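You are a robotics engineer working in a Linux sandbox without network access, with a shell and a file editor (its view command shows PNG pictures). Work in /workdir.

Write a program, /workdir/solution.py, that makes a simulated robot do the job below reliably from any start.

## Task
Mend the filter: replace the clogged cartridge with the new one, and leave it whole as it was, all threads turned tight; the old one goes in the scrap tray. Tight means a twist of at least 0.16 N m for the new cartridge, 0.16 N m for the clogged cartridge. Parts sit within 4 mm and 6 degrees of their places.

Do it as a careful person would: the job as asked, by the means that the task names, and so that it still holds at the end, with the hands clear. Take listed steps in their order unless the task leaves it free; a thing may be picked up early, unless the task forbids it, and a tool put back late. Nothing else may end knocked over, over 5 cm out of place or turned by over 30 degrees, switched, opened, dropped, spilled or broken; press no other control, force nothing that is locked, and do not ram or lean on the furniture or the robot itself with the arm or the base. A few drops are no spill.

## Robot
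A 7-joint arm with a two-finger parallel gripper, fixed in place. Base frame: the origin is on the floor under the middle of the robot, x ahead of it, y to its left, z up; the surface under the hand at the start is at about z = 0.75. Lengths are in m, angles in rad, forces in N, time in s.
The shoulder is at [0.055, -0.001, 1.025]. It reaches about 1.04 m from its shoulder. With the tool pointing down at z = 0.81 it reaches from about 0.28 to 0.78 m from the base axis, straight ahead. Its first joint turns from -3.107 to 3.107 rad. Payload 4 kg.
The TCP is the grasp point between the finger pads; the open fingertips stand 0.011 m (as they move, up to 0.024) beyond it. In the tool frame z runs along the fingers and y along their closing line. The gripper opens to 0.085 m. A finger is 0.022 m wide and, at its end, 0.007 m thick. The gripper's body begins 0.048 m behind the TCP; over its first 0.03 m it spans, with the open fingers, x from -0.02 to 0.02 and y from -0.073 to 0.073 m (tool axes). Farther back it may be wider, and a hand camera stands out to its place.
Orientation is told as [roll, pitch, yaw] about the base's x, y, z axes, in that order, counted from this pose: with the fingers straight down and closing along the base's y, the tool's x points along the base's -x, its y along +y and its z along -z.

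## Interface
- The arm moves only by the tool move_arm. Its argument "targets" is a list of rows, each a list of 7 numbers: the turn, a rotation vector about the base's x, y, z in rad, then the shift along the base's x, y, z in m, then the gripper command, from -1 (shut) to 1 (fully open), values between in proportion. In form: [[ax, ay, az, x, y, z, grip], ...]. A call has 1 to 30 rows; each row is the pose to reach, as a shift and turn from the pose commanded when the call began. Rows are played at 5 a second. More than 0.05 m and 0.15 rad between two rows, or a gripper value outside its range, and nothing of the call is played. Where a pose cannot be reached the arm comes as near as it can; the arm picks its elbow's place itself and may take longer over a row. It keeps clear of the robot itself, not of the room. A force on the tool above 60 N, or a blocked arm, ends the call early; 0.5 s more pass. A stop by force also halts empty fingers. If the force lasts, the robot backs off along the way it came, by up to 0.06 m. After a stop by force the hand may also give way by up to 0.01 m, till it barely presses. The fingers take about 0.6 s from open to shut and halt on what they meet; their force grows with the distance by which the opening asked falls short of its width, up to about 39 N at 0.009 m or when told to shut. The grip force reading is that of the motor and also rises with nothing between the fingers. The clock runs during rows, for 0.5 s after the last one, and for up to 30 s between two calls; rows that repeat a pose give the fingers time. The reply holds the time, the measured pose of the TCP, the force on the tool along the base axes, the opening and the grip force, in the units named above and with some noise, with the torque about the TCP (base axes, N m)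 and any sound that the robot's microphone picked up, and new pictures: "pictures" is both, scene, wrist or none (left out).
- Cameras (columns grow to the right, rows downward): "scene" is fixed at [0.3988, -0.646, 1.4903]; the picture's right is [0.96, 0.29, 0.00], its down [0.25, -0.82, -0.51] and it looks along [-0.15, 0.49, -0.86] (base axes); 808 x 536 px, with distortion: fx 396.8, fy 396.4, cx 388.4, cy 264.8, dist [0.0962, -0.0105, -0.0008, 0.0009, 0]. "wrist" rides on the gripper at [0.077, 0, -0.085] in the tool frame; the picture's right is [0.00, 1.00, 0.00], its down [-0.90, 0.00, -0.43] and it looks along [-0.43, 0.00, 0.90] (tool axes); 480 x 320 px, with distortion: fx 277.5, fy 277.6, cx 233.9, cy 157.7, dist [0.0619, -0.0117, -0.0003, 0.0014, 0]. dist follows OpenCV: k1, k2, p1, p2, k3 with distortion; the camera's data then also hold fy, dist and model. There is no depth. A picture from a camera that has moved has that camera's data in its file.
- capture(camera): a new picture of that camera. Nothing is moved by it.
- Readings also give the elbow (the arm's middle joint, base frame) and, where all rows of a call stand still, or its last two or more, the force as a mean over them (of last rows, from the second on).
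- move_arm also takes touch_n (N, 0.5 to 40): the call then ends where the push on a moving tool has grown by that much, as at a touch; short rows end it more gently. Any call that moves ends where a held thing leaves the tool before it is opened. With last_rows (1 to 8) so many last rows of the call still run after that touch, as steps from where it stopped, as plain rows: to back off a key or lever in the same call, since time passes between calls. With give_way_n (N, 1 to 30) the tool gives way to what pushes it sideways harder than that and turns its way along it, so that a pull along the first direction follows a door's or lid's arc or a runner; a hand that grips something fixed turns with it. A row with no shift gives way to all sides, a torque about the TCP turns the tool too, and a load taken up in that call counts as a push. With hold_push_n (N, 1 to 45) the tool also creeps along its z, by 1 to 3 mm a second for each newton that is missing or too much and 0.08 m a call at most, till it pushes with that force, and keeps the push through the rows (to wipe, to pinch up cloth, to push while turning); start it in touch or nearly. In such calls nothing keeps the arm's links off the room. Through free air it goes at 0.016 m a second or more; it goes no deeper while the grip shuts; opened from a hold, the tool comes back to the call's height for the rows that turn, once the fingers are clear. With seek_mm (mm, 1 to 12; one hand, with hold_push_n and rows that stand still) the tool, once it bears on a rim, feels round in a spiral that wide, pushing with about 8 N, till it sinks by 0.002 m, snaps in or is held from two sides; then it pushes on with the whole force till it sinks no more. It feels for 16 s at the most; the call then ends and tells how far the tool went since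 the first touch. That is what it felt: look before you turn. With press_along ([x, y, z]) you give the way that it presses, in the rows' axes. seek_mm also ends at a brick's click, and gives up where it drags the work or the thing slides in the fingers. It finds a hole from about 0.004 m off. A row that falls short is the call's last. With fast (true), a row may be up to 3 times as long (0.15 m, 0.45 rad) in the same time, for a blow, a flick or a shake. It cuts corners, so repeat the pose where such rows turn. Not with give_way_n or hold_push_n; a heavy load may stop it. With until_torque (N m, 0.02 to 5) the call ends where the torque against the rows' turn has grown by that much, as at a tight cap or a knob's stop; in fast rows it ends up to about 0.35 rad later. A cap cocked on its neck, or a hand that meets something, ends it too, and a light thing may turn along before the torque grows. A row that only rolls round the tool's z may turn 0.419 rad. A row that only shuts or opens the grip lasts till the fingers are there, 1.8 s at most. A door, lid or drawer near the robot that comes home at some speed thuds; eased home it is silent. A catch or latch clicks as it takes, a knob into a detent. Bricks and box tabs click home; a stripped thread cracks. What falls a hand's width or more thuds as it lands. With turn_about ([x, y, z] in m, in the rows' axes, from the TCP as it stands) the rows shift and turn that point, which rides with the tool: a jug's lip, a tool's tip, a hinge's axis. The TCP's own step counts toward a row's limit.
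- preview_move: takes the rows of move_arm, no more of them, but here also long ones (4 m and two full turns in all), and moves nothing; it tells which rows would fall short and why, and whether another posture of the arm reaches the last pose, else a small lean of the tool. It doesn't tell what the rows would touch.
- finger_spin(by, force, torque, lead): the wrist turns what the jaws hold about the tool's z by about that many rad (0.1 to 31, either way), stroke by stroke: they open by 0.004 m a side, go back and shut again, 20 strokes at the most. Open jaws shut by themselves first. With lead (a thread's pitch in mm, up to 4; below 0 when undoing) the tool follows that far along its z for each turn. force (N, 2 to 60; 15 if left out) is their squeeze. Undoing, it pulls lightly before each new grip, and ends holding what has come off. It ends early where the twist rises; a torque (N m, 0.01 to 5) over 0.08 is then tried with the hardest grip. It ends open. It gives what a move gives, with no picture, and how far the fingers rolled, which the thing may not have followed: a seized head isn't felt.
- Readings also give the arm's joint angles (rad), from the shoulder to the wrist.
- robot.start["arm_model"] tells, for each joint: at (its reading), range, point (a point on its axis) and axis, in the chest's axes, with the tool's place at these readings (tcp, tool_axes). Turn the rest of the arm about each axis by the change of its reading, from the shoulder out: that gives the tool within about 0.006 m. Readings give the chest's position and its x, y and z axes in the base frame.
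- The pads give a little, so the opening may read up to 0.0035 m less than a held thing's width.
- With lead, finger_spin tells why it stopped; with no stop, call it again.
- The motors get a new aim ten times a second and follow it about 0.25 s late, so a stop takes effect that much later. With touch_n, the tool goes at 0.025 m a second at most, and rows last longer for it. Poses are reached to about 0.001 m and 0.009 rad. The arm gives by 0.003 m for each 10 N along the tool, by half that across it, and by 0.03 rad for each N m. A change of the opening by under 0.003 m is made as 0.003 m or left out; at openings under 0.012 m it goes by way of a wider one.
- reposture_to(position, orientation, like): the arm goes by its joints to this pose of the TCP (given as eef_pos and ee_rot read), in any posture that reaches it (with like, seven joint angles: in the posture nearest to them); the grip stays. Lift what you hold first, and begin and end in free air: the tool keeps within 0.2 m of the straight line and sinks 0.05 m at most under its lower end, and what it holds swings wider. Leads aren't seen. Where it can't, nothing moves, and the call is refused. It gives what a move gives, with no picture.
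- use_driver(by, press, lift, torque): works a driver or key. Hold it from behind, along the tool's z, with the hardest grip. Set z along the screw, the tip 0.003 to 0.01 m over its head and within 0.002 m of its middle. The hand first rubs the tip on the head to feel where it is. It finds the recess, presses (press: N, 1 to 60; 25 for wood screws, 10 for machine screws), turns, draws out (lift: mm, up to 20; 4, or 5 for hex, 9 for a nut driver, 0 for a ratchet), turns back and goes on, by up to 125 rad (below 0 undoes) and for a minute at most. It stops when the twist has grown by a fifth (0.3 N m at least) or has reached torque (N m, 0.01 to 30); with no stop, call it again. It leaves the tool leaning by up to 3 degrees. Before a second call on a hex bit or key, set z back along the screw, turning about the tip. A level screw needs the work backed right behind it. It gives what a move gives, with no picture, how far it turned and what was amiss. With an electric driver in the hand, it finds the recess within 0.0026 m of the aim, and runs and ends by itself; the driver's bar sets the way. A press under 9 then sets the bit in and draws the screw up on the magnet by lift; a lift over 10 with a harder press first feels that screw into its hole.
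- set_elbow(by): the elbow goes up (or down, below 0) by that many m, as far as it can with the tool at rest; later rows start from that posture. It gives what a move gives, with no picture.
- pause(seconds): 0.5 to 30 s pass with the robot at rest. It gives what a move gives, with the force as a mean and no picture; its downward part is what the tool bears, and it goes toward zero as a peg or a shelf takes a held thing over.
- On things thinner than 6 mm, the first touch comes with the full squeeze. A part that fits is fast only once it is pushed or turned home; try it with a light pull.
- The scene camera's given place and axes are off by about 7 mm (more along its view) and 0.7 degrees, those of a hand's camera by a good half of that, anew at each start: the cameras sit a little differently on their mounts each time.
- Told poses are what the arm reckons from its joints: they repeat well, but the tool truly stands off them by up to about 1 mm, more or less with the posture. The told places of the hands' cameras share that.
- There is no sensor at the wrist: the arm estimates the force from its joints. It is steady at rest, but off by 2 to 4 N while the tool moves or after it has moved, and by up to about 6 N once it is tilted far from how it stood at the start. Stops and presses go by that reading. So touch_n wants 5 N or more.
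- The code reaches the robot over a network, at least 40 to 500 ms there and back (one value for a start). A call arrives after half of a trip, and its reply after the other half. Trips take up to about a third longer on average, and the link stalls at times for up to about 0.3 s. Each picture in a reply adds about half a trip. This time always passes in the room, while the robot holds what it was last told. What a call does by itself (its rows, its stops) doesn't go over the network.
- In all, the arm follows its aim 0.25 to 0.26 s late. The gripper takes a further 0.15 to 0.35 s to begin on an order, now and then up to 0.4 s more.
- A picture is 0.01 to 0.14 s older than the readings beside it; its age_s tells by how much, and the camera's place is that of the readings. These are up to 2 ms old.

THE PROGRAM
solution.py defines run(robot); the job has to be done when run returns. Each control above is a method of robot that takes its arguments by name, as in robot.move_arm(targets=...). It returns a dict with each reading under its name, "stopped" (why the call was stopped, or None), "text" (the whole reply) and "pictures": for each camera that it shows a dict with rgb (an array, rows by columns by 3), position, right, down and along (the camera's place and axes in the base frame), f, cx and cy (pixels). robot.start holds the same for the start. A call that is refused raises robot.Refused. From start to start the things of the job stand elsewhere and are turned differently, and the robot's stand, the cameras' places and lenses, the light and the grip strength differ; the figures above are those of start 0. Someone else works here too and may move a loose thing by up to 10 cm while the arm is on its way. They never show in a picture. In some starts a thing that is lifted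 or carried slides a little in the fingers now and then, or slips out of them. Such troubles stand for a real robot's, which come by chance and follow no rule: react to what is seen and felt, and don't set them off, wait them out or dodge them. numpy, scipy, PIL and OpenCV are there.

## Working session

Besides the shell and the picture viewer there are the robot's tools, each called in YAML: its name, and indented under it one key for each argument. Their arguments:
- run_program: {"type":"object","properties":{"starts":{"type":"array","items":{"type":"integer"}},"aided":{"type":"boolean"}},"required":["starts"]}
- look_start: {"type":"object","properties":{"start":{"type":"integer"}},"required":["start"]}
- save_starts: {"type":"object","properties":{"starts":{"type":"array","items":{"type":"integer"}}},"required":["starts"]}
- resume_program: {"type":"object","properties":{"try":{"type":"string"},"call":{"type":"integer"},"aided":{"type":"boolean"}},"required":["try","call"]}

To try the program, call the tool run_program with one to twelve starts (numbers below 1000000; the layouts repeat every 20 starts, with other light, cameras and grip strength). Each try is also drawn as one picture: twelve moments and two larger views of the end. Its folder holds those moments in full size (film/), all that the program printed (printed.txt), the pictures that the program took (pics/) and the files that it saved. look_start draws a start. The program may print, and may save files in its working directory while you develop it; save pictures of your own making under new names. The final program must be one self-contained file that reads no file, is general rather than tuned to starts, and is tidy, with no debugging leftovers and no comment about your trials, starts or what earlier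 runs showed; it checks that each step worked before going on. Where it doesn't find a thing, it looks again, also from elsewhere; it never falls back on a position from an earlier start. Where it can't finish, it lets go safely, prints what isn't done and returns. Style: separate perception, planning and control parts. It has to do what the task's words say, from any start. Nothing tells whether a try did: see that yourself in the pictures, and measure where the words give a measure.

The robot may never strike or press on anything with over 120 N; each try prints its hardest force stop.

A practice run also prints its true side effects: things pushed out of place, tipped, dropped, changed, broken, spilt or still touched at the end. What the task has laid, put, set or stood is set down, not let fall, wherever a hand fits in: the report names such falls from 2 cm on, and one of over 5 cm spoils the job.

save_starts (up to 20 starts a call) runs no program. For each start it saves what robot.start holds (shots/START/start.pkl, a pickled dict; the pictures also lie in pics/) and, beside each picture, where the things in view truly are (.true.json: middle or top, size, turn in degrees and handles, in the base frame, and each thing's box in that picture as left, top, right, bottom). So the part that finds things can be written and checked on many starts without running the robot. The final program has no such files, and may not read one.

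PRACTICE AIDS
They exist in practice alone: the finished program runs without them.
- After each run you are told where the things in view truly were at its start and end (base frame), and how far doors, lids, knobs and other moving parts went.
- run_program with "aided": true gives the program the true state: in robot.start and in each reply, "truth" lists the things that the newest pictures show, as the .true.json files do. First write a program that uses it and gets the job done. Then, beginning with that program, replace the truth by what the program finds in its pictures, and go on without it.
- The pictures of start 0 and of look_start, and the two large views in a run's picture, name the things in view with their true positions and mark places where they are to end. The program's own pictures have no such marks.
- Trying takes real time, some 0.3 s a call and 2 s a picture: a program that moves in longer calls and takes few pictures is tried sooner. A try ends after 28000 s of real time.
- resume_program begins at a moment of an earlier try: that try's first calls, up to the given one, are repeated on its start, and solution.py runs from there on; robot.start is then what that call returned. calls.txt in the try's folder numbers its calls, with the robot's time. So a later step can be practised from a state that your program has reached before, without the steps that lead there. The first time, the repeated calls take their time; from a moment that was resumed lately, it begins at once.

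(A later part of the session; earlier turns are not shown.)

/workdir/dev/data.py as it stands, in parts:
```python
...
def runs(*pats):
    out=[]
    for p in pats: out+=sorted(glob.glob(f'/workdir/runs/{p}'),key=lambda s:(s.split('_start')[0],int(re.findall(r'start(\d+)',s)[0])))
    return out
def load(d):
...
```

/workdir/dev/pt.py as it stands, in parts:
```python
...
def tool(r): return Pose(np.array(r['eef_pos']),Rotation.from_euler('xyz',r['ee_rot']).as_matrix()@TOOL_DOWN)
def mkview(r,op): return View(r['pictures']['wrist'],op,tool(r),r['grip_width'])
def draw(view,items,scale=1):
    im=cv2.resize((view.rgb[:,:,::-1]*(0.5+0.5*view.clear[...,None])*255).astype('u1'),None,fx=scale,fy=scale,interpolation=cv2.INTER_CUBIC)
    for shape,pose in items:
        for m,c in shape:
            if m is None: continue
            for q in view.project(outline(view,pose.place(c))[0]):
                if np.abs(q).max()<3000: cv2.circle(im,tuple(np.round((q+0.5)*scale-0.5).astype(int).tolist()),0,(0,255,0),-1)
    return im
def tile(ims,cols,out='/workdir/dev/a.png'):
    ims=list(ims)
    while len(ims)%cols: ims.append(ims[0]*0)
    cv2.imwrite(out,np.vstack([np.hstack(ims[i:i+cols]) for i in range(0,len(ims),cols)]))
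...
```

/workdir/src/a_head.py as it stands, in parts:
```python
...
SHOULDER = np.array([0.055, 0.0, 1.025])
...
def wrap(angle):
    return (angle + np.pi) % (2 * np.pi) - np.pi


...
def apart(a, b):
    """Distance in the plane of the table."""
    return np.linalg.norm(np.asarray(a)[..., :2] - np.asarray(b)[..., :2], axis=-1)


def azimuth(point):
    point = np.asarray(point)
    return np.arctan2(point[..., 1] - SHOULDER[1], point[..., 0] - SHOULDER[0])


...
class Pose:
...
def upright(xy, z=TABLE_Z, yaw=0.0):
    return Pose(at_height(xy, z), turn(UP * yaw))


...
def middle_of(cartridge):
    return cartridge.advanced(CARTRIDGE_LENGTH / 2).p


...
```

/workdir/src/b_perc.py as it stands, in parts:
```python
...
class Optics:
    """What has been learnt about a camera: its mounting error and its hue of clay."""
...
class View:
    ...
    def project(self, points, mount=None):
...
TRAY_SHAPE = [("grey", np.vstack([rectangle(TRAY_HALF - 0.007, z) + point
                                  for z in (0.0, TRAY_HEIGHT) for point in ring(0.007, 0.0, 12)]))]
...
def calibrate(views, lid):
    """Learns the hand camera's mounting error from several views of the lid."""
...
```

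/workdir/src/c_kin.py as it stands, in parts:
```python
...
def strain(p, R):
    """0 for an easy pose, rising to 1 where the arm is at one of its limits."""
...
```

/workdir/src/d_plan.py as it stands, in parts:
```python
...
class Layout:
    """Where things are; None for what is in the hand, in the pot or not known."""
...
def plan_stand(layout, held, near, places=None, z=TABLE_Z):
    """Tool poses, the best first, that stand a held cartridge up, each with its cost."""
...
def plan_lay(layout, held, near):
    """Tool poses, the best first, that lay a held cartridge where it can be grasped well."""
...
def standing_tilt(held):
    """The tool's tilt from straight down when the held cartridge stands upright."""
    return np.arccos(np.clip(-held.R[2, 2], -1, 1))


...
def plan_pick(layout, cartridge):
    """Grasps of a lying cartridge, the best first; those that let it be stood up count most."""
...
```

```bash
cd /workdir && cat src/c_kin.py src/d_plan.py
```

```text
# =============================================================================
# Planning
# =============================================================================

TOP_GRIP = CARTRIDGE_LENGTH - 0.021     # TCP above the foot when held from above
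KNOB_GRIP = LID_HEIGHT - 0.001
STAND_OFF = 0.05                        # straight run-in before a side grasp


def arm_posture(p, R):
    """Wrist, elbow and joint angles of the elbow-up posture, for one pose or many."""
    z = R[..., 2]
    wrist = p - HAND_LENGTH * z
    span = np.linalg.norm(wrist - SHOULDER, axis=-1)
    d = np.clip(span, 0.15, UPPER_ARM + FOREARM - 1e-4)
    line = unit(wrist - SHOULDER)
    side = unit(np.cross(UP, line))
    rise = np.arccos((UPPER_ARM ** 2 + d ** 2 - FOREARM ** 2) / (2 * UPPER_ARM * d))[..., None]
    upper = np.cos(rise) * line + np.sin(rise) * np.cross(line, side)
    elbow = SHOULDER + UPPER_ARM * upper
    fore = unit(wrist - elbow)
    hinge = unit(np.cross(fore, z))

    def angle(a, b, about):
        return np.arctan2((np.cross(a, b) * about).sum(-1), (a * b).sum(-1))

    joints = np.stack([azimuth(wrist), angle(UP, upper, side), np.zeros_like(d),
                       angle(upper, fore, side), -angle(side, hinge, fore),
                       angle(fore, z, hinge), -angle(np.cross(z, hinge), R[..., 0], z)], -1)
    return span, wrist, elbow, joints


def strain(p, R):
    """0 for an easy pose, rising to 1 where the arm is at one of its limits."""
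    span, _, _, q = arm_posture(p, R)
    ramps = [(span - 0.67) / (MAX_REACH - 0.67), (0.36 - span) / 0.08,
             (np.abs(q[..., 4]) - 1.6) / 0.8, (0.6 - q[..., 5]) / 0.3,
             (q[..., 5] - 1.7) / 0.25, (np.abs(q[..., 6]) - 2.2) / 0.55]
    return np.maximum(np.max(ramps, axis=0), 0.0)


def within_reach(pose, margin=0.008):
    """The pose, drawn in towards the robot if the wrist would be too far out."""
    offset = pose.wrist - SHOULDER
    allowed = np.sqrt(max((MAX_REACH - margin) ** 2 - offset[2] ** 2, 0.04))
    excess = np.hypot(*offset[:2]) - allowed
    return pose.shifted(-max(excess, 0.0) * bearing(azimuth(pose.wrist)))


def camera_pose(eye, heading, lean):
    """Tool pose that puts the hand camera at the given point."""
    R = tool_axes(heading, lean)
    return Pose(eye - R @ CAMERA_AT, R)


def looking_at(target, distance, heading, lean=0.0):
    R = tool_axes(heading, lean)
    return camera_pose(target - distance * R @ CAMERA_AXIS, heading, lean)


def route(a, b, roll=None):
    """Poses from a to b; the hand turns the way that keeps its last joint off the stop.

    roll is that joint's reading at a, where it is known.
    """
    (swing_a, heading_a), (swing_b, heading_b) = swing_and_heading(a.R), swing_and_heading(b.R)
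    roll_b = arm_posture(b.p, b.R)[3][6]
    if roll is None:
        roll = arm_posture(a.p, a.R)[3][6]
    expected = roll_b - roll + wrap(azimuth(b.wrist) - azimuth(a.wrist))
    change = expected + wrap(heading_b - heading_a - expected)
    count = int(max(np.linalg.norm(b.p - a.p) / 0.03, abs(change) / 0.12,
                    np.linalg.norm(swing_b - swing_a) / 0.12)) + 1
    poses = []
    for t in np.arange(1, count) / count:
        R = turn(swing_a + t * (swing_b - swing_a)) @ tool_axes(heading_a + t * change)
        poses.append(within_reach(Pose(a.p + t * (b.p - a.p), R), margin=0.0))
    return poses + [b]


def prism_gap(across, above):
    """Signed distance to a solid, from the distances to its side and to its end."""
    return (np.hypot(np.maximum(across, 0), np.maximum(above, 0))
            + np.minimum(np.maximum(across, above), 0))


def cartridge_gap(cartridge, points):
    local = cartridge.inverse().place(points)
    radial, along = np.hypot(local[..., 0], local[..., 1]), local[..., 2]
    body = prism_gap(radial - BODY_RADIUS + 0.012,
                     np.maximum(along - CARTRIDGE_LENGTH + 0.012, 0.012 - along)) - 0.012
    return np.minimum(body, prism_gap(radial - CAP_RADIUS, np.maximum(along - CAP_LENGTH, -along)))


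def table_margin(table, points):
    """How far inside the table's edge the points lie."""
    inward = unit(np.roll(table, -1, 0) - table) @ np.array([[0.0, 1.0], [-1.0, 0.0]])
    inward *= np.sign(((table.mean(0) - table) * inward).sum(1))[:, None]
    return (np.asarray(points)[..., :2] @ inward.T - (table * inward).sum(1)).min(-1)


@dataclass
class Layout:
    """Where things are; None for what is in the hand, in the pot or not known."""
    table: np.ndarray = None
    pot: Pose = None
    lid: Pose = None
    tray: Pose = None
    leaflet: Pose = None
    new: Pose = None
    old: Pose = None

    def gap(self, points):
        """Distance from the points to the nearest thing on the table."""
        z, gaps = points[..., 2], [np.ones(points.shape[:-1])]
        if self.pot:
            gaps.append(prism_gap(apart(points, self.pot.p) - POT_RADIUS, z - RIM_Z))
        if self.lid:
            off, high = apart(points, self.lid.p), z - self.lid.p[2]
            gaps += [prism_gap(off - POT_RADIUS, high - LID_DOME),
                     prism_gap(off - KNOB_WIDTH / 2, high - LID_HEIGHT)]
        if self.tray:
            local = self.tray.inverse().place(points)
            gaps.append(prism_gap(prism_gap(*np.moveaxis(np.abs(local[..., :2]) - TRAY_HALF, -1, 0)),
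                                  local[..., 2] - TRAY_HEIGHT))
        if self.leaflet:
            x, y, high = np.moveaxis(self.leaflet.inverse().place(points), -1, 0)
            face = (high * LEAFLET_LEAN - y * LEAFLET_HEIGHT) / np.hypot(LEAFLET_LEAN, LEAFLET_HEIGHT)
            gaps.append(prism_gap(np.abs(x) - LEAFLET_HALF,
                                  np.max([face, -y, y - LEAFLET_DEPTH, high - LEAFLET_HEIGHT], 0)))
        gaps += [cartridge_gap(c, points) for c in (self.new, self.old) if c]
        return np.min(gaps, axis=0)

    def floor_gap(self, places):
        return self.gap(at_height(places, TABLE_Z + 0.002))


def hand_balls(opening):
    """The hand as balls (x, y, z, radius) in the tool frame; the fingertips come first."""
    tip, half = fingertip_depth(opening), opening / 2
    balls = [(x, s * (half + y), tip, 0.0) for s in (-1, 1) for x in (-0.011, 0.011)
             for y in (0.0, 0.007)]
    for s in (-1, 1):
        balls += [(x, s * (half + 0.005), tip - 0.02, 0.005) for x in (-0.006, 0.006)]
        balls += [(0, s * (half + 0.014), tip - 0.042, 0.014),
                  (0, s * (half + 0.011), tip - 0.065, 0.021), (0, s * 0.04, -0.08, 0.026),
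                  (0.058, s * 0.026, -0.155, 0.024)]
    balls += [(x, 0, -0.06, 0.012) for x in (-0.01, 0.01)]
    balls += [(0, 0, z, 0.044) for z in np.arange(-0.11, -0.3, -0.04)]
    balls += [(0.079, 0, -0.097, 0.023), (-0.044, 0, -0.097, 0.023), (-0.044, 0, -0.115, 0.023)]
    return np.array(balls, float)


FINGERTIPS = 8


def cartridge_balls(held):
    centres = held.place(np.outer([0.018, 0.04, 0.06, 0.085], UP))
    return np.column_stack([centres, [0.032, 0.027, 0.027, 0.027]])


def lid_balls(held):
    centres = held.place(np.vstack([ring(r, 0.012, 24) for r in (0.04, POT_RADIUS - 0.01)]))
    return np.column_stack([centres, np.full(len(centres), 0.012)])


def placed(p, R, balls):
    return p[..., None, :] + balls[:, :3] @ np.swapaxes(R, -1, -2)


def room(layout, p, R, balls):
    """Least gap between the arm, at one pose or many, and the things and the table."""
    _, wrist, elbow, _ = arm_posture(p, R)
    along = np.array([0.0, 0.25, 0.5])[:, None]
    centres = np.concatenate([placed(p, R, balls), wrist[..., None, :] * (1 - along)
                              + elbow[..., None, :] * along], -2)
    radii = np.append(balls[:, 3], [0.06] * len(along))
    over_table = centres[..., FINGERTIPS + 4:, 2] - TABLE_Z - radii[FINGERTIPS + 4:]
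    return np.minimum((layout.gap(centres) - radii).min(-1), over_table.min(-1) + 0.012)


def pose_cost(layout, p, R, balls):
    """0 for a pose with room to spare and an easy posture; inf for one that will not do."""
    effort = strain(p, R)
    cost = np.full(effort.shape, np.inf)
    able = effort < 1.0
    space = room(layout, p[able], R[able], balls)
    cost[able] = np.where(space > -0.004, effort[able] ** 2 + 3 * ramp(space, 0.03, 0.005) ** 2
                          + 30 * ramp(space, 0.005, -0.004), np.inf)
    return cost


def stacked(poses):
    return np.array([pose.p for pose in poses]), np.array([pose.R for pose in poses])


def plan_transit(layout, a, b, balls, roll=None):
    """The lowest way up, across and down from a to b that keeps clear, or None."""
    best, best_cost = None, np.inf
    for straighten in (False, True):
        for rise in (0.0, 0.03, 0.06, 0.1, 0.14, 0.18, 0.23):
            z = max(a.p[2], b.p[2], min(a.p[2], b.p[2]) + rise)
            stops = [within_reach(Pose(at_height(end.p, z), end.R)) for end in (a, b)]
            if straighten:
                stops[1:1] = [within_reach(Pose(stop.p, tool_axes(swing_and_heading(stop.R)[1])))
                              for stop in stops]
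            path = [a]
            for stop in stops + [b]:
                if np.linalg.norm(stop.p - path[-1].p) + np.abs(stop.R - path[-1].R).max() > 1e-4:
                    path += route(path[-1], stop, roll if np.allclose(path[-1].R, a.R) else None)
            p, R = stacked(path + [b])
            space, effort = room(layout, p, R, balls), strain(p, R)
            rolls = arm_posture(p, R)[3][:, 6]
            to_ends = [np.linalg.norm(p - end.p, axis=1)
                       + 0.1 * np.abs(R - end.R).max((1, 2)) for end in (a, b)]
            wanted = np.min([np.full(len(p), 0.025), space[0] - 0.003 + 0.15 * to_ends[0],
                             space[-1] - 0.003 + 0.15 * to_ends[1]], axis=0)
            shortfall = max((wanted - space).max(), 0.0)
            strained = (effort.max() > max(1.15, effort[0] + 0.1)
                        or np.abs(np.diff(rolls)).max() > 1.0)
            cost = shortfall + 0.004 * strained
            if cost == 0.0:
                return path[1:] or [b]
            if cost < best_cost and space.min() > min(space[0], space[-1], 0.008) - 0.003:
                best, best_cost = path[1:] or [b], cost
    return best


def easy_headings(point, spread=2.1):
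    """Headings round the one that has the last joint in the middle of its range."""
    return azimuth(point) + np.pi + np.linspace(-spread, spread, 15)


def plan_top_pose(layout, point, balls, wish=None):
    """The best tool-down pose with the TCP at the point, or None."""
    headings = easy_headings(point)
    R = np.array([tool_axes(heading) for heading in headings])
    cost = pose_cost(layout, np.tile(point, (len(R), 1)), R, balls)
    cost += 0.05 * np.abs(wrap(headings - (headings.mean() if wish is None else wish)))
    return Pose(np.array(point), R[cost.argmin()]) if np.isfinite(cost.min()) else None


def free_places(layout, margin, space, step=0.02):
    places = grid(layout.pot.p, 0.5, step)
    places = places[(table_margin(layout.table, places) > margin)
                    & (np.abs(apart(places, SHOULDER) - 0.49) < 0.2)]
    return places[layout.floor_gap(places) > space]


def plan_lid_place(layout):
    """A place on the table for the lid, or None."""
    layout = replace(layout, lid=None)
    places = free_places(layout, 0.045, POT_RADIUS + 0.008, step=0.01)
    if not len(places):
        return None
    cost = (2 * ramp(table_margin(layout.table, places), 0.11, 0.045) ** 2
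            + 2 * ramp(layout.floor_gap(places) - POT_RADIUS, 0.04, 0.008) ** 2
            + 2 * ramp(apart(places, SHOULDER), 0.6, 0.69) + ramp(apart(places, SHOULDER), 0.36, 0.29)
            + apart(places, layout.pot.p))
    return upright(places[cost.argmin()])


@dataclass
class Grasp:
    tool: Pose
    opening: float
    held: Pose                          # the cartridge in the tool frame
    cost: float = 0.0


def side_grasps(cartridge, pitches, rolls=(0.0,), skews=(0.0,), stations=(0.05, 0.062, 0.075)):
    """Grasps across a lying cartridge.

    The fingers are pitched towards its cap, rolled about its axis, and skewed about the
    vertical; on shutting they turn it by the skew.
    """
    yaw = np.arctan2(-cartridge.R[1, 2], -cartridge.R[0, 2])
    grasps = []
    for pitch, roll, skew, flip in np.stack(np.meshgrid(pitches, rolls, skews, (0, 1)), -1).reshape(-1, 4):
        frame = turn(UP * (yaw + skew)) @ turn([roll, 0.0, 0.0])
        R = frame @ turn([0.0, -pitch, 0.0]) @ tool_axes(np.pi * flip)
        opening = min(0.052 / np.cos(skew) + 0.04 * abs(np.tan(skew))
                      + (0.012 if abs(roll) > 0.2 else 0.02), MAX_OPENING)
        tips = np.vstack([hand_balls(w)[:FINGERTIPS, :3] for w in (opening, 2 * BODY_RADIUS)]) @ R.T
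        back = max((TABLE_Z + 0.003 - middle_of(cartridge)[2] - tips[:, 2].min()) / np.cos(roll), 0.002)
        bite = -(tips[FINGERTIPS:] @ frame[:, 2]).min() - back
        if bite < 0.005:
            continue
        for station in stations:
            point = cartridge.advanced(station).p
            tool = Pose(point + back * frame[:, 2], R)
            turned = turn(UP * skew) @ cartridge.R
            held = tool.inverse().compose(Pose(point - station * turned[:, 2], turned))
            cost = (3 * ramp(bite, 0.016, 0.005) ** 2 + abs(roll) + 5 * abs(skew)
                    + 8 * abs(station - 0.066))
            if (cartridge_gap(held, hand_balls(0.06)[:, :3]) - hand_balls(0.06)[:, 3]).min() > 0.002:
                grasps.append(Grasp(tool, opening, held, float(cost)))
    return grasps


def rate_grasps(layout, grasps):
    """The grasps that can be made, with the cost of their poses added."""
    rated = []
    for opening in {grasp.opening for grasp in grasps}:
        group = [grasp for grasp in grasps if grasp.opening == opening]
        p, R = stacked([grasp.tool for grasp in group])
        costs = np.max([pose_cost(layout, p - back * R[..., 2], R, hand_balls(opening))
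                        for back in (0.0, STAND_OFF)], axis=0)
        rated += [replace(g, cost=g.cost + c) for g, c in zip(group, costs) if np.isfinite(c)]
    return rated


def spread_over(places, tool, z):
    """The tool's pose, given for a thing at the origin, for every place and many yaws."""
    spins = turn(np.outer(np.radians(np.arange(0, 360, 15)), UP))
    p = at_height(places, z)[:, None] + spins @ tool.p
    return p.reshape(-1, 3), np.tile(spins @ tool.R, (len(places), 1, 1))


def plan_stand(layout, held, near, places=None, z=TABLE_Z):
    """Tool poses, the best first, that stand a held cartridge up, each with its cost."""
    if places is None:
        places = free_places(layout, 0.05, CAP_RADIUS + 0.025)
    lid_place = plan_lid_place(layout) if layout.lid.p[2] > TABLE_Z + 0.1 else None
    if not len(places):
        return []
    extra = (ramp(table_margin(layout.table, places), 0.13, 0.05) ** 2 + apart(places, near)
             + 2 * ramp(layout.floor_gap(places), 0.085, 0.05) ** 2
             + 3 * ramp(apart(places, SHOULDER), 0.62, 0.69) + ramp(apart(places, SHOULDER), 0.4, 0.3))
    if lid_place:
        extra += 5 * ramp(apart(places, lid_place.p), POT_RADIUS + 0.085, POT_RADIUS + 0.05)
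    p, R = spread_over(places, held.inverse(), z)
    cost = pose_cost(layout, p, R, hand_balls(0.072)) + np.repeat(extra, len(p) // len(places))
    return [(Pose(p[i], R[i]), cost[i]) for i in np.argsort(cost)[:12] if np.isfinite(cost[i])]


def plan_lay(layout, held, near):
    """Tool poses, the best first, that lay a held cartridge where it can be grasped well."""
    places = free_places(layout, 0.07, CAP_RADIUS + 0.015)
    if not len(places):
        return []
    model = lying([0.0, 0.0], np.pi).shifted(-UP * TABLE_Z)
    sides = [Pose(model.p, model.R @ turn(UP * a)).compose(held.inverse())
             for a in np.radians(np.arange(0, 360, 2))]
    p, R = spread_over(places, min(sides, key=lambda tool: abs(tool.R[2, 1]) + tool.R[2, 2]), TABLE_Z)
    cost = pose_cost(layout, p, R, hand_balls(0.072))
    regrasps = side_grasps(model.shifted(UP * TABLE_Z), np.radians([35, 45]), stations=(0.075,))
    cost += np.min([pose_cost(layout, *spread_over(places, g.tool, 0.0), hand_balls(g.opening))
                    for g in regrasps], axis=0)
    ends = [spread_over(places, Pose(model.advanced(s).p * [1, 1, 0], np.eye(3)), TABLE_Z)[0]
            for s in (0.0, CARTRIDGE_LENGTH)]
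    cost += np.repeat(apart(places, near), len(p) // len(places))
    for end in ends:
        cost += (10 * ramp(layout.floor_gap(end), 0.06, 0.03) ** 2
                 + 2 * ramp(table_margin(layout.table, end), 0.12, 0.04) ** 2)
    return [(Pose(p[i], R[i]), cost[i]) for i in np.argsort(cost)[:12] if np.isfinite(cost[i])]


def standing_tilt(held):
    """The tool's tilt from straight down when the held cartridge stands upright."""
    return np.arccos(np.clip(-held.R[2, 2], -1, 1))


MAX_STANDING_TILT = np.radians(72)


def plan_pick(layout, cartridge):
    """Grasps of a lying cartridge, the best first; those that let it be stood up count most."""
    grasps = rate_grasps(layout, side_grasps(cartridge, np.radians(np.arange(-50, 56, 7.5)),
                                             np.radians([-28, -22, -15, -8, 0, 8, 15, 22, 28]),
                                             np.radians([-26, -14, 0, 14, 26])))
    for grasp in grasps:
        tilt = standing_tilt(grasp.held)
        grasp.cost += (2.5 + 0.5 * abs(tilt - np.pi / 2) if tilt > MAX_STANDING_TILT
                       else 1.5 * ramp(tilt, np.radians(48), MAX_STANDING_TILT) ** 2)
    return sorted(grasps, key=lambda grasp: grasp.cost)
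```

```bash
cd /workdir && for f in arm0.py e4.py data.py pt.py t1.py t2.py lg.py mont.py xlib.py e3.py; do echo "## $f"; cat dev/$f; done; ls runs; nproc
```

```text
## arm0.py
import pickle
class Arm:
    def __init__(self, robot):
        self.robot=robot; self.log=[]; self.grip=1.0
        self.note('start',robot.start); self.aim=self.pose
    def note(self,tag,reply):
        if 'eef_pos' in reply: self.state=reply
        self.log.append((tag,dict(reply)))
        return reply
    @property
    def pose(self):
        return Pose(np.array(self.state['eef_pos']),Rotation.from_euler('xyz',self.state['ee_rot']).as_matrix()@TOOL_DOWN)
    def follow(self,poses,hold=0,pictures=None,tag='go',step=0.04,**kw):
        rows=[]; last=self.aim
        for q in poses:
            dv=turn_between(last.R,q.R); dp=q.p-last.p
            n=int(max(np.linalg.norm(dp)/step,np.linalg.norm(dv)/0.14))+1
            rows+=[Pose(last.p+dp*t,turn(dv*t)@last.R) for t in np.arange(1,n+1)/n]; last=q
        rows+=[last]*hold
        while rows:
            n=next((i for i,q in enumerate(rows[:30]) if np.linalg.norm(turn_between(self.aim.R,q.R))>2.8),30)
            batch,rows=rows[:n],rows[n:]
            k=dict(kw)
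            if not rows and pictures: k['pictures']=pictures
            r=self.note(tag,self.robot.move_arm(targets=[[*map(float,turn_between(self.aim.R,q.R)),*map(float,q.p-self.aim.p),self.grip] for q in batch],**k))
            if r['stopped']:
                print(tag,r['stopped']); self.aim=self.pose; return r
            self.aim=batch[-1]
        return r
    def go(self,pose,**kw):
        r=self.follow(route(self.aim,pose,self.state['joint angles'][6]),**kw)
        return r
    def repost(self,pose):
        e=Rotation.from_matrix(pose.R@TOOL_DOWN).as_euler('xyz')
        r=self.note('repost',self.robot.reposture_to(position=[float(v) for v in pose.p],orientation=[float(v) for v in e],like=[float(v) for v in arm_posture(pose.p,pose.R)[3]]))
        self.aim=pose
    def save(self): pickle.dump(self.log,open('log.pkl','wb'))
## e4.py
def run(robot):
    arm=Arm(robot)
    try:
        T={t['name']:t for t in robot.start['truth']}
        pot=np.array(T['clay filter lid']['centre']); az=azimuth(pot); d=apart(pot,SHOULDER)
        for k,(da,r,lean) in enumerate(((0.0,0.40,0.05),(0.38,0.52,-0.05),(0,0.55,-0.3),(-0.45,0.55,-0.15))):
            eye=at_height(SHOULDER+r*bearing(az+da),1.33)
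            pose=within_reach(camera_pose(eye,az+da+np.pi,lean-CAMERA_SLANT))
            if k==0: arm.repost(pose)
            arm.go(pose,hold=2,pictures='wrist',tag='over')
        for h,dist in ((1.6,0.21),(-1.6,0.21)):
            pose=within_reach(looking_at(pot,dist,az+np.pi+h,0 if h else -0.3))
            arm.go(pose,hold=2,pictures='wrist',tag='lid')
    finally:
        arm.save()
## data.py
import pickle,glob,numpy as np,cv2,re
def runs(*pats):
    out=[]
    for p in pats: out+=sorted(glob.glob(f'/workdir/runs/{p}'),key=lambda s:(s.split('_start')[0],int(re.findall(r'start(\d+)',s)[0])))
    return out
def load(d):
    L=pickle.load(open(d+'/log.pkl','rb'))
    T={}; out=[]
    for tag,r in L:
        for t in r.get('truth') or []:
            if 'centre' in t: T[t['name']]=t
            else: T[t['name']]=dict(t,centre=[*t['top'][:2],0.767])
        out.append((tag,r,dict(T)))
    return out
## pt.py
import sys,time; sys.path.insert(0,'/workdir/dev')
from data import *
exec(open('/workdir/src/a_head.py').read()+open('/workdir/src/b_perc.py').read()+open('/workdir/src/c_kin.py').read()+open('/workdir/src/d_plan.py').read())
def tool(r): return Pose(np.array(r['eef_pos']),Rotation.from_euler('xyz',r['ee_rot']).as_matrix()@TOOL_DOWN)
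def mkview(r,op): return View(r['pictures']['wrist'],op,tool(r),r['grip_width'])
def draw(view,items,scale=1):
    im=cv2.resize((view.rgb[:,:,::-1]*(0.5+0.5*view.clear[...,None])*255).astype('u1'),None,fx=scale,fy=scale,interpolation=cv2.INTER_CUBIC)
    for shape,pose in items:
        for m,c in shape:
            if m is None: continue
            for q in view.project(outline(view,pose.place(c))[0]):
                if np.abs(q).max()<3000: cv2.circle(im,tuple(np.round((q+0.5)*scale-0.5).astype(int).tolist()),0,(0,255,0),-1)
    return im
def tile(ims,cols,out='/workdir/dev/a.png'):
    ims=list(ims)
    while len(ims)%cols: ims.append(ims[0]*0)
    cv2.imwrite(out,np.vstack([np.hstack(ims[i:i+cols]) for i in range(0,len(ims),cols)]))
np.set_printoptions(precision=1,suppress=True,linewidth=200)
## t1.py
from pt import *
ims=[]; M=[]; LAY={}
for d in runs('007*','008*'):
    L=load(d); T=L[-1][2]; t0=time.time()
    op=Optics(np.zeros(6)); tl=np.array(T['clay filter lid']['centre'])
    V=[mkview(r,op) for tag,r,_ in L if tag in('over','lid') and r['pictures']]
    lid,sup=find_round(V[2:3],LID_ON_SHAPE,0.882,tl+0.05,0.25)
    lid,sup2=calibrate(V,lid); M.append(op.mount*1e3)
    V=[mkview(r,op) for tag,r,_ in L if tag in('over','lid') and r['pictures']]
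    leaf,ls=find_leaflet(V[:4],lid)
    pot=upright(lid.p)
    table=find_table(V[:4],pot,[np.vstack([lid.place(LID_SHAPE[0][1]),pot.place(ring(0.08,0))]),leaf.place(LEAFLET_SHAPE[0][1])])
    lay=Layout(table,pot,lid,None,leaf)
    pl=grid(lid.p,0.5,0.012); pl=pl[(table_margin(table,pl)>0.02)&(lay.floor_gap(pl)>0.04)]
    tray,ts=find_tray(V[:4],pl)
    c,cs,cl=find_cartridge(V[:4],NEW,lambda p: apart(p,lid.p)<0.55)
    lay.tray=tray; lay.new=c; LAY[int(d.split('start')[1])]={k:(v if k=='table' or v is None else (v.p,v.R)) for k,v in vars(lay).items()}
    yaw=lambda R,i: np.degrees(np.arctan2(R[1,i],R[0,i]))
    print(d[-7:],'lid %.2f %.2f'%(sup,sup2),(lid.p-tl)[:2]*1e3,
      '| leaf %.2f'%ls,(leaf.place(np.array([0,0.0965,0]))-T['leaflet']['centre'])[:2]*1e3 if 'leaflet' in T else '',
      '| tray %.2f'%ts,(tray.p-T['scrap tray']['centre'])[:2]*1e3,'%.0f'%((yaw(tray.R,0)-T['scrap tray']['yaw']+90)%180-90),
      '| cart %.2f %.2f'%(cs,cl),(middle_of(c)-T['new cartridge']['centre'])[:2]*1e3,'%.0f'%((yaw(c.R,2)-T['new cartridge']['yaw']+180)%360-180))
    lp=plan_lid_place(lay)
    ims.append(cv2.resize(draw(V[0],[(LID_SHAPE,lid),(LID_SHAPE,lp),(LEAFLET_SHAPE,leaf),(TRAY_SHAPE,tray),(cartridge_shape(NEW),c),([('',at_height(table,0))],upright([0,0]))]),None,fx=.8,fy=.8,interpolation=cv2.INTER_AREA))
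print(np.mean(M,0),np.std(M,0))
pickle.dump(LAY,open('lay.pkl','wb'))
tile(ims,5)
## t2.py
from pt import *
import pt
R=[];ims=[]
for d in runs('007*','008*'):
    L=load(d); T=L[-1][2]
    op=Optics(np.zeros(6)); tl=np.array(T['clay filter lid']['centre'])
    V=[mkview(r,op) for tag,r,_ in L if tag in('over','lid') and r['pictures']]
    lid,s=calibrate(V,upright(tl,0.882))
    shape=[('clay',ring(0.097,0.02,96))]
    E=[find_edges(v,shape,lid,4) for v in V]
    idx=[i for i,v in enumerate(V) if apart(v.camera().p,tl)<0.095]
    def err(x):
        out=[]
        for i in idx:
            pts,n,px,w=E[i]; pts=pts*[1+x[9]/0.097,1+x[9]/0.097,1]+[0,0,x[8]]
            out.append(misfit(V[i],(pts,n,px,w),lid.moved(x[6:8]@SLIDE),x[:6])*w)
        e=np.concatenate(out); return np.append(e/np.sqrt(1+(e/0.7)**2),1*x[:6]/MOUNT_SPREAD)
    r=least_squares(err,np.zeros(10),x_scale=0.003)
    R.append(r.x*1e3); 
    if len(ims)<6: ims+=[draw(V[i],[(LID_SHAPE,lid)],1.3) for i in (0,1,4)]
    print(d[-7:],idx,r.x*1e3,(lid.p[:2]+r.x[6:8]-tl[:2])*1e3,'rms %.2f'%np.sqrt(np.mean(r.fun**2)))
print(np.mean(R,0),np.std(R,0))
tile(ims,3)
## lg.py
import pickle,sys
L=pickle.load(open(sys.argv[1]+'/log.pkl','rb'))
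names=sys.argv[2:]
for i,(tag,r) in enumerate(L):
    keys=['time','eef_pos','ee_rot','force','mean force','torque','grip_width','grip_force','stopped']
    skip={'joint angles','elbow','chest position','chest axes','text','truth','pictures','wrist','scene'}
    print(i,tag,' '.join(f'{k}={v}' for k,v in r.items() if k not in skip and v is not None).replace(', ',','),'J7',r.get('joint angles',[0])[-1])
    for t in r.get('truth',[]) or []:
        if any(n in t['name'] for n in names) and 'centre' in t: print('        ',t['name'],t['centre'],t['yaw'],t['tilt'],t['foot_top_z'])
## mont.py
import sys,cv2,numpy as np,glob
def mont(files,cols=3,scale=1.0,out='dev/a.png'):
    ims=[]
    for f in files:
        im=cv2.imread(f)
        if im.shape[1]!=480: im=cv2.resize(im,(480,320),interpolation=cv2.INTER_AREA)
        if scale!=1: im=cv2.resize(im,None,fx=scale,fy=scale,interpolation=cv2.INTER_CUBIC if scale>1 else cv2.INTER_AREA)
        cv2.putText(im,f.split('/')[-1][:-4],(4,14),0,0.45,(0,255,0),1); ims.append(im)
    while len(ims)%cols: ims.append(ims[0]*0)
    cv2.imwrite(out,np.vstack([np.hstack(ims[i:i+cols]) for i in range(0,len(ims),cols)]))
if __name__=='__main__':
    mont(sys.argv[3:],int(sys.argv[1]),float(sys.argv[2]))
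## xlib.py
import numpy as np, cv2, pickle, json, os
from scipy.spatial.transform import Rotation as Rot
R0=np.diag([-1.,1.,-1.])
def rotv(v): return Rot.from_rotvec(v).as_matrix()
def down(yaw,pitch=0.0):
    # heading yaw: direction in which the camera looks; pitch>0 leans the fingers that way
    return rotv([0,0,yaw])@rotv([0,-pitch,0])@R0
class X:
    def __init__(s,robot):
        s.r=robot; s.last=robot.start; s.sync(); s.g=1.0; s.n=0; s.log=[]
    def pose(s):
        return np.array(s.last['eef_pos']),Rot.from_euler('xyz',s.last['ee_rot']).as_matrix()@R0
    def sync(s): s.p,s.R=s.pose()
    def show(s,tag,r):
        s.last=r
        print(tag,'|',r['text'].replace('\n','; ')[:900])
        s.log.append((tag,{k:v for k,v in r.items()}))
        return r
    def go(s,p=None,R=None,g=None,step=0.04,astep=0.13,hold=0,tag='go',**kw):
        p=s.p if p is None else np.array(p,float); R=s.R if R is None else R
        if g is not None: s.g=g
        dp=p-s.p; dv=Rot.from_matrix(R@s.R.T).as_rotvec()
        n=int(max(1,np.ceil(np.linalg.norm(dp)/step),np.ceil(np.linalg.norm(dv)/astep)))
        pics=kw.pop('pictures',None)
        done=0
        while done<n:
            m=min(30-hold,n-done)
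            rows=[[*(dv*(i+1)/n),*(dp*(i+1)/n),s.g] for i in range(m)]
            done+=m
            k=dict(kw)
            if done==n:
                rows+=[rows[-1]]*hold
                if pics: k['pictures']=pics
            r=s.show(tag,s.r.move_arm(targets=[[float(x) for x in q] for q in rows],**k))
            if r['stopped']:
                s.sync(); return r
        s.p,s.R=p,R
        return r
    def grip(s,g,n=4,**kw):
        s.g=g
        return s.show('grip',s.r.move_arm(targets=[[0,0,0,0,0,0,g]]*n,**kw))
    def cap(s,c='wrist'):
        r=s.r.capture(camera=c); s.log.append(('cap',r)); print('cap',r.get('truth')); return r
    def save(s):
        pickle.dump(s.log,open('log.pkl','wb'))
## e3.py
def run(robot):
    x=X(robot); x.g=-1
    try:
        c=np.array([0.302,-0.512]); az=np.arctan2(c[1],c[0]-0.055)
        ex=np.array([np.cos(az),np.sin(az),0]); ey=np.array([-ex[1],ex[0],0])
        x.go([*x.p[:2],0.92],step=0.01,hold=3,pictures='wrist')
        x.go([*x.p[:2],1.02],hold=3,pictures='both')
        x.go(R=down(az-np.pi/2))
        x.go([0.032,-0.588,0.87],pictures='both',hold=3) if 0 else None
        x.go([0.032,-0.588,1.02],pictures='both')
        x.go([0.032,-0.588,0.865],hold=3,pictures='wrist')
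        x.go([0.032,-0.588,0.84],touch_n=5,step=0.003,pictures='both')
        x.show('pause',robot.pause(seconds=1))
        x.grip(1,pictures='wrist')
        x.go([0.032,-0.588,1.0],pictures='both')
        x.go([*c,1.0],pictures='both')
        h=np.array([np.cos(az-np.pi/2),np.sin(az-np.pi/2)])
        x.go([*(c+0.04*h),0.93],pictures='wrist')
        x.go([*(c+0.06*h),1.0],pictures='wrist')
        r=robot.preview_move(targets=[[0,0,0,0,-0.1,0,1],[0,0,0,0,-0.4,0,1]]); print(r)
        r=robot.preview_move(targets=[[0,0,0,0,0.05,0,1]]); print(r)
        r=robot.preview_move(targets=[[0,0,2.5,0,0.0,0,1]]); print(r)
        x.go([0.3,-0.40,1.1],down(az-np.pi))  if 0 else None
        x.go([0.33,-0.42,1.12])
        x.go(R=down(az-np.pi+0.01))
        x.go(R=down(az-np.pi,np.radians(-70)),pictures='scene')
    finally:
        x.save()
002_start1
003_start0
004_start0
005_start0
006_start0
006_start1
006_start11
006_start14
007_start20
007_start21
007_start22
007_start23
007_start24
007_start25
007_start26
007_start27
007_start28
007_start29
007_start30
007_start31
008_start2
008_start32
008_start33
008_start34
008_start35
008_start36
008_start37
008_start38
008_start39
008_start7
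008_start8
008_start9
2
```

View /workdir/start0/pics/000_scene.png

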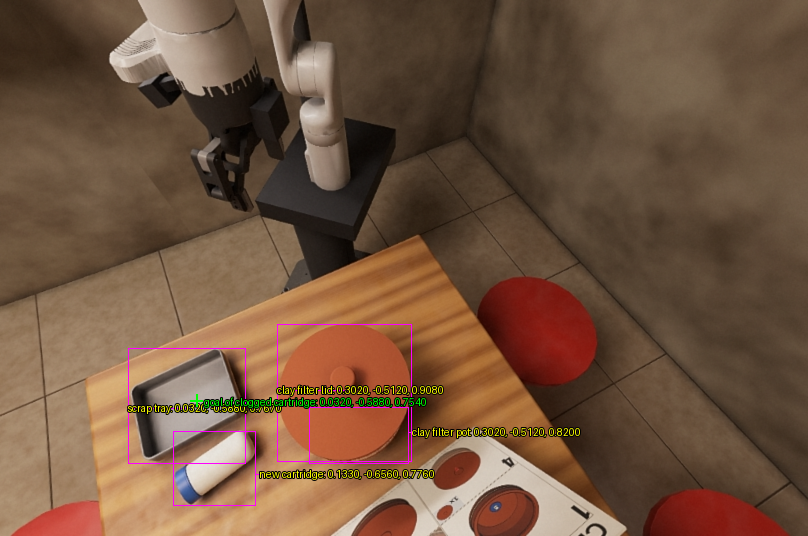

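```bash
cd /workdir && ls runs/003_start0 runs/003_start0/pics runs/005_start0/pics runs/007_start20/pics; cat runs/005_start0/calls.txt | cut -c1-150; python dev/mont.py 3 1.3 runs/007_start2[0-5]/pics/001_wrist.png
```

```text
runs/003_start0:
calls.txt
film
film.png
log.pkl
pics
printed.txt
solution.py

runs/003_start0/pics:
000_scene.json
000_scene.png
000_wrist.json
000_wrist.png
001_scene.json
001_scene.png
001_wrist.json
001_wrist.png
002_wrist.json
002_wrist.png
003_wrist.json
003_wrist.png
005_scene.json
005_scene.png
005_wrist.json
005_wrist.png
006_scene.json
006_scene.png
006_wrist.json
006_wrist.png
007_scene.json
007_scene.png
007_wrist.json
007_wrist.png
009_scene.json
009_scene.png
009_wrist.json
009_wrist.png
012_scene.json
012_scene.png
012_wrist.json
012_wrist.png
013_scene.json
013_scene.png
013_wrist.json
013_wrist.png
014_wrist.json
014_wrist.png
015_wrist.json
015_wrist.png

runs/005_start0/pics:
034_wrist.json
034_wrist.png
035_wrist.json
035_wrist.png
036_scene.json
036_scene.png
036_wrist.json
036_wrist.png
038_scene.json
038_scene.png
038_wrist.json
038_wrist.png
039_wrist.json
039_wrist.png
040_scene.json
040_scene.png
040_wrist.json
040_wrist.png
042_wrist.json
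042_wrist.png
043_scene.json
043_scene.png
043_wrist.json
043_wrist.png
044_scene.json
044_scene.png
044_wrist.json
044_wrist.png
045_wrist.json
045_wrist.png
046_wrist.json
046_wrist.png
052_scene.json
052_scene.png

runs/007_start20/pics:
000_scene.json
000_scene.png
000_wrist.json
000_wrist.png
002_wrist.json
002_wrist.png
004_wrist.json
004_wrist.png
005_wrist.json
005_wrist.png
006_wrist.json
006_wrist.png
008_wrist.json
008_wrist.png
011_wrist.json
011_wrist.png
1 2.6 s move_arm
2 4.2 s move_arm
3 7.6 s move_arm
4 9.9 s move_arm
5 12.0 s move_arm
6 14.0 s move_arm
7 16.2 s move_arm
8 18.5 s move_arm
9 20.3 s pause
10 22.4 s move_arm
11 24.0 s move_arm
12 26.1 s move_arm
13 27.5 s move_arm
14 30.9 s move_arm
15 35.9 s move_arm
16 38.1 s move_arm
17 40.1 s move_arm
18 110.7 s finger_spin
19 110.9 s capture
20 175.0 s finger_spin
21 175.2 s capture
22 195.6 s finger_spin
23 195.8 s capture
24 198.2 s move_arm
25 200.1 s move_arm
26 203.6 s move_arm
27 205.8 s move_arm
28 208.0 s move_arm
29 210.2 s move_arm
30 212.0 s pause
31 214.1 s move_arm
32 215.7 s move_arm
33 218.1 s move_arm
34 219.6 s move_arm
35 220.8 s move_arm
36 221.1 s preview_move
37 221.3 s preview_move
38 221.4 s preview_move
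39 223.1 s move_arm
40 226.2 s move_arm
41 230.8 s move_arm[ WARN:0@0.011] global loadsave.cpp:275 findDecoder imread_('runs/007_start2[0-5]/pics/001_wrist.png'): can't open/read file: check file path/integrity
Traceback (most recent call last):
  File "/workdir/dev/mont.py", line 12, in <module>
    mont(sys.argv[3:],int(sys.argv[1]),float(sys.argv[2]))
    ~~~~^^^^^^^^^^^^^^^^^^^^^^^^^^^^^^^^^^^^^^^^^^^^^^^^^^
  File "/workdir/dev/mont.py", line 6, in mont
    if im.shape[1]!=480: im=cv2.resize(im,(480,320),interpolation=cv2.INTER_AREA)
       ^^^^^^^^
AttributeError: 'NoneType' object has no attribute 'shape'
```

```bash
cd /workdir/dev && cat > t3.py <<'EOF'
from pt import *
LAY=pickle.load(open('lay.pkl','rb'))
def mk(s): return Layout(**{k:(v if k=='table' or v is None else Pose(*v)) for k,v in LAY[s].items()})
for s in LAY:
    lay=mk(s); c=lay.new; lay=replace(lay,new=None); t0=time.time()
    G=plan_pick(lay,c); t1=time.time()
    if not G: print(s,'no grasp',apart(middle_of(c),SHOULDER)); continue
    g=G[0]; tilt=np.degrees(standing_tilt(g.held))
    S=plan_stand(lay,g.held,middle_of(c)) if tilt<72 else plan_lay(lay,g.held,middle_of(c))
    t2=time.time()
    print(s,'d %.2f'%apart(middle_of(c),SHOULDER),'rel %4.0f'%np.degrees(wrap(np.arctan2(c.R[1,2],c.R[0,2])-azimuth(c.p))),'n',len(G),'cost %.2f tilt %.0f open %.3f'%(g.cost,tilt,g.opening),'toolz',g.tool.R[:,2].round(2).tolist(),'h %.3f'%(g.tool.p[2]-.75),'camup %.2f'%g.tool.R[2,0],
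      '| place', ('%.2f d %.2f far %.2f strain %.2f camup %.2f'%(S[0][1],apart(S[0][0].p,SHOULDER),apart(S[0][0].p,c.p),strain(S[0][0].p,S[0][0].R),S[0][0].R[2,0]) if S else None),'t %.1f %.1f'%(t1-t0,t2-t1))
EOF
python t3.py
```

```text
20 d 0.66 rel  140 n 44 cost 8.66 tilt 82 open 0.085 toolz [-0.39, -0.11, -0.91] h 0.036 camup 0.16 | place 0.41 d 0.41 far 0.42 strain 0.00 camup 0.18 t 0.4 0.1
21 d 0.86 rel -107 n 298 cost 2.49 tilt 52 open 0.076 toolz [0.57, -0.42, -0.71] h 0.037 camup 0.60 | place 1.10 d 0.45 far 0.44 strain 0.00 camup -0.79 t 0.4 0.0
22 d 0.75 rel -148 n 1011 cost 0.38 tilt 60 open 0.072 toolz [0.53, -0.05, -0.84] h 0.028 camup 0.54 | place 0.32 d 0.51 far 0.29 strain 0.00 camup -0.86 t 0.4 0.0
23 d 0.73 rel  -79 n 951 cost 1.69 tilt 59 open 0.064 toolz [0.62, 0.03, -0.78] h 0.038 camup -0.50 | place 2.24 d 0.41 far 0.37 strain 0.92 camup 0.86 t 0.4 0.0
24 d 0.77 rel -176 n 766 cost 0.81 tilt 59 open 0.064 toolz [0.34, -0.47, -0.81] h 0.034 camup 0.52 | place 1.49 d 0.52 far 0.32 strain 0.00 camup -0.86 t 0.4 0.0
25 d 0.77 rel  -60 n 644 cost 2.93 tilt 112 open 0.072 toolz [-0.1, -0.35, -0.93] h 0.031 camup 0.34 | place 1.79 d 0.44 far 0.40 strain 0.00 camup 0.34 t 0.4 0.1
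26 d 0.68 rel   -9 n 1168 cost 2.59 tilt 97 open 0.072 toolz [0.01, -0.09, -1.0] h 0.028 camup 0.09 | place 0.02 d 0.65 far 0.03 strain 0.00 camup 0.09 t 0.4 0.2
27 d 0.76 rel   65 n 970 cost 2.92 tilt 112 open 0.072 toolz [0.22, -0.29, -0.93] h 0.031 camup 0.34 | place 0.57 d 0.65 far 0.55 strain 0.00 camup 0.34 t 0.4 0.1
28 d 0.60 rel  104 n 2063 cost 0.07 tilt 52 open 0.072 toolz [-0.6, -0.22, -0.77] h 0.028 camup 0.64 | place 0.01 d 0.61 far 0.06 strain 0.00 camup -0.79 t 0.5 0.0
29 d 0.70 rel   79 n 1517 cost 1.23 tilt 59 open 0.064 toolz [-0.54, -0.2, -0.81] h 0.035 camup -0.52 | place 0.29 d 0.62 far 0.13 strain 0.14 camup 0.86 t 0.4 0.0
30 d 0.68 rel  102 n 1774 cost 0.20 tilt 44 open 0.072 toolz [-0.64, -0.38, -0.67] h 0.029 camup 0.73 | place 0.17 d 0.61 far 0.10 strain 0.00 camup -0.70 t 0.4 0.0
31 d 0.69 rel -148 n 1437 cost 0.33 tilt 52 open 0.072 toolz [0.51, -0.41, -0.76] h 0.031 camup 0.64 | place 0.11 d 0.62 far 0.13 strain 0.00 camup -0.79 t 0.4 0.0
2 d 0.76 rel -148 n 1019 cost 0.31 tilt 52 open 0.072 toolz [0.64, -0.06, -0.77] h 0.028 camup 0.64 | place 0.32 d 0.51 far 0.29 strain 0.00 camup -0.79 t 0.4 0.0
7 d 0.76 rel   66 n 964 cost 2.93 tilt 119 open 0.072 toolz [0.33, -0.35, -0.88] h 0.031 camup 0.46 | place 0.86 d 0.63 far 0.56 strain 0.00 camup 0.46 t 0.4 0.1
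8 d 0.60 rel  103 n 2048 cost 0.08 tilt 52 open 0.072 toolz [-0.6, -0.22, -0.77] h 0.028 camup 0.64 | place 0.01 d 0.60 far 0.05 strain 0.00 camup -0.79 t 0.4 0.0
9 d 0.70 rel   79 n 1514 cost 1.23 tilt 59 open 0.064 toolz [-0.55, -0.2, -0.81] h 0.035 camup -0.52 | place 0.30 d 0.62 far 0.13 strain 0.14 camup 0.86 t 0.4 0.0
32 d 0.73 rel  -51 n 680 cost 2.80 tilt 104 open 0.072 toolz [0.0, -0.26, -0.97] h 0.030 camup 0.21 | place 0.20 d 0.67 far 0.06 strain 0.35 camup 0.22 t 0.4 0.1
33 d 0.70 rel   80 n 1403 cost 1.17 tilt 59 open 0.064 toolz [-0.54, -0.22, -0.81] h 0.035 camup -0.52 | place 0.47 d 0.62 far 0.45 strain 0.25 camup 0.86 t 0.4 0.0
34 d 0.88 rel  -48 n 189 cost 3.52 tilt 134 open 0.064 toolz [0.69, -0.11, -0.71] h 0.034 camup -0.65 | place 1.44 d 0.52 far 0.49 strain 0.00 camup -0.67 t 0.4 0.1
35 d 0.75 rel  140 n 865 cost 0.47 tilt 59 open 0.072 toolz [-0.32, -0.43, -0.84] h 0.028 camup 0.54 | place 0.92 d 0.60 far 0.49 strain 0.00 camup -0.86 t 0.4 0.0
36 d 0.81 rel  147 n 803 cost 0.19 tilt 52 open 0.072 toolz [-0.22, -0.61, -0.77] h 0.028 camup 0.64 | place 0.63 d 0.49 far 0.37 strain 0.00 camup -0.79 t 0.4 0.0
37 d 0.57 rel -159 n 1826 cost 0.35 tilt 52 open 0.072 toolz [0.65, -0.02, -0.76] h 0.030 camup -0.64 | place 0.54 d 0.62 far 0.40 strain 0.05 camup 0.79 t 0.4 0.0
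38 d 0.80 rel   83 n 626 cost 3.15 tilt 59 open 0.076 toolz [-0.38, -0.49, -0.78] h 0.037 camup 0.50 | place 2.12 d 0.50 far 0.31 strain 0.00 camup -0.86 t 0.4 0.0
39 d 0.78 rel -132 n 1123 cost 0.03 tilt 45 open 0.072 toolz [0.64, -0.36, -0.68] h 0.028 camup 0.74 | place 0.46 d 0.61 far 0.44 strain 0.00 camup -0.70 t 0.4 0.0
```

```bash
cd /workdir/dev && cat > t4.py <<'EOF'
from pt import *
ims=[]
for d in runs('007_start20','007_start24','007_start22','007_start27'):
    L=load(d); T=L[-1][2]
    op=Optics(np.zeros(6)); tl=np.array(T['clay filter lid']['centre'])
    V=[mkview(r,op) for tag,r,_ in L if tag in('over','lid') and r['pictures']]
    lid,sup2=calibrate(V,upright(tl,0.882))
    t=T['scrap tray']; print(t)
    tp=upright(t['centre'],yaw=np.radians(t['yaw']))
    for v in (V[0],V[2],V[3]):
        im=draw(v,[(TRAY_SHAPE,tp)],3); q=(v.project(tp.p)*3).astype(int)
        im=cv2.copyMakeBorder(im,400,400,400,400,0); ims.append(im[q[1]+240:q[1]+560,q[0]+200:q[0]+600])
tile(ims,3)
EOF
python t4.py
```

```text
{'name': 'scrap tray', 'centre': [0.032, -0.588, 0.767], 'size': [0.15, 0.13, 0.035], 'yaw': -134.0, 'tilt': 0, 'foot_top_z': [0.75, 0.785]}
{'name': 'scrap tray', 'centre': [0.006, -0.622, 0.767], 'size': [0.15, 0.13, 0.035], 'yaw': -134.0, 'tilt': 0, 'foot_top_z': [0.75, 0.785]}
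{'name': 'scrap tray', 'centre': [0.45, -0.486, 0.767], 'size': [0.15, 0.13, 0.035], 'yaw': -83.0, 'tilt': 0, 'foot_top_z': [0.75, 0.785]}
{'name': 'scrap tray', 'centre': [0.011, -0.563, 0.767], 'size': [0.15, 0.13, 0.035], 'yaw': 163.0, 'tilt': 0, 'foot_top_z': [0.75, 0.785]}
```

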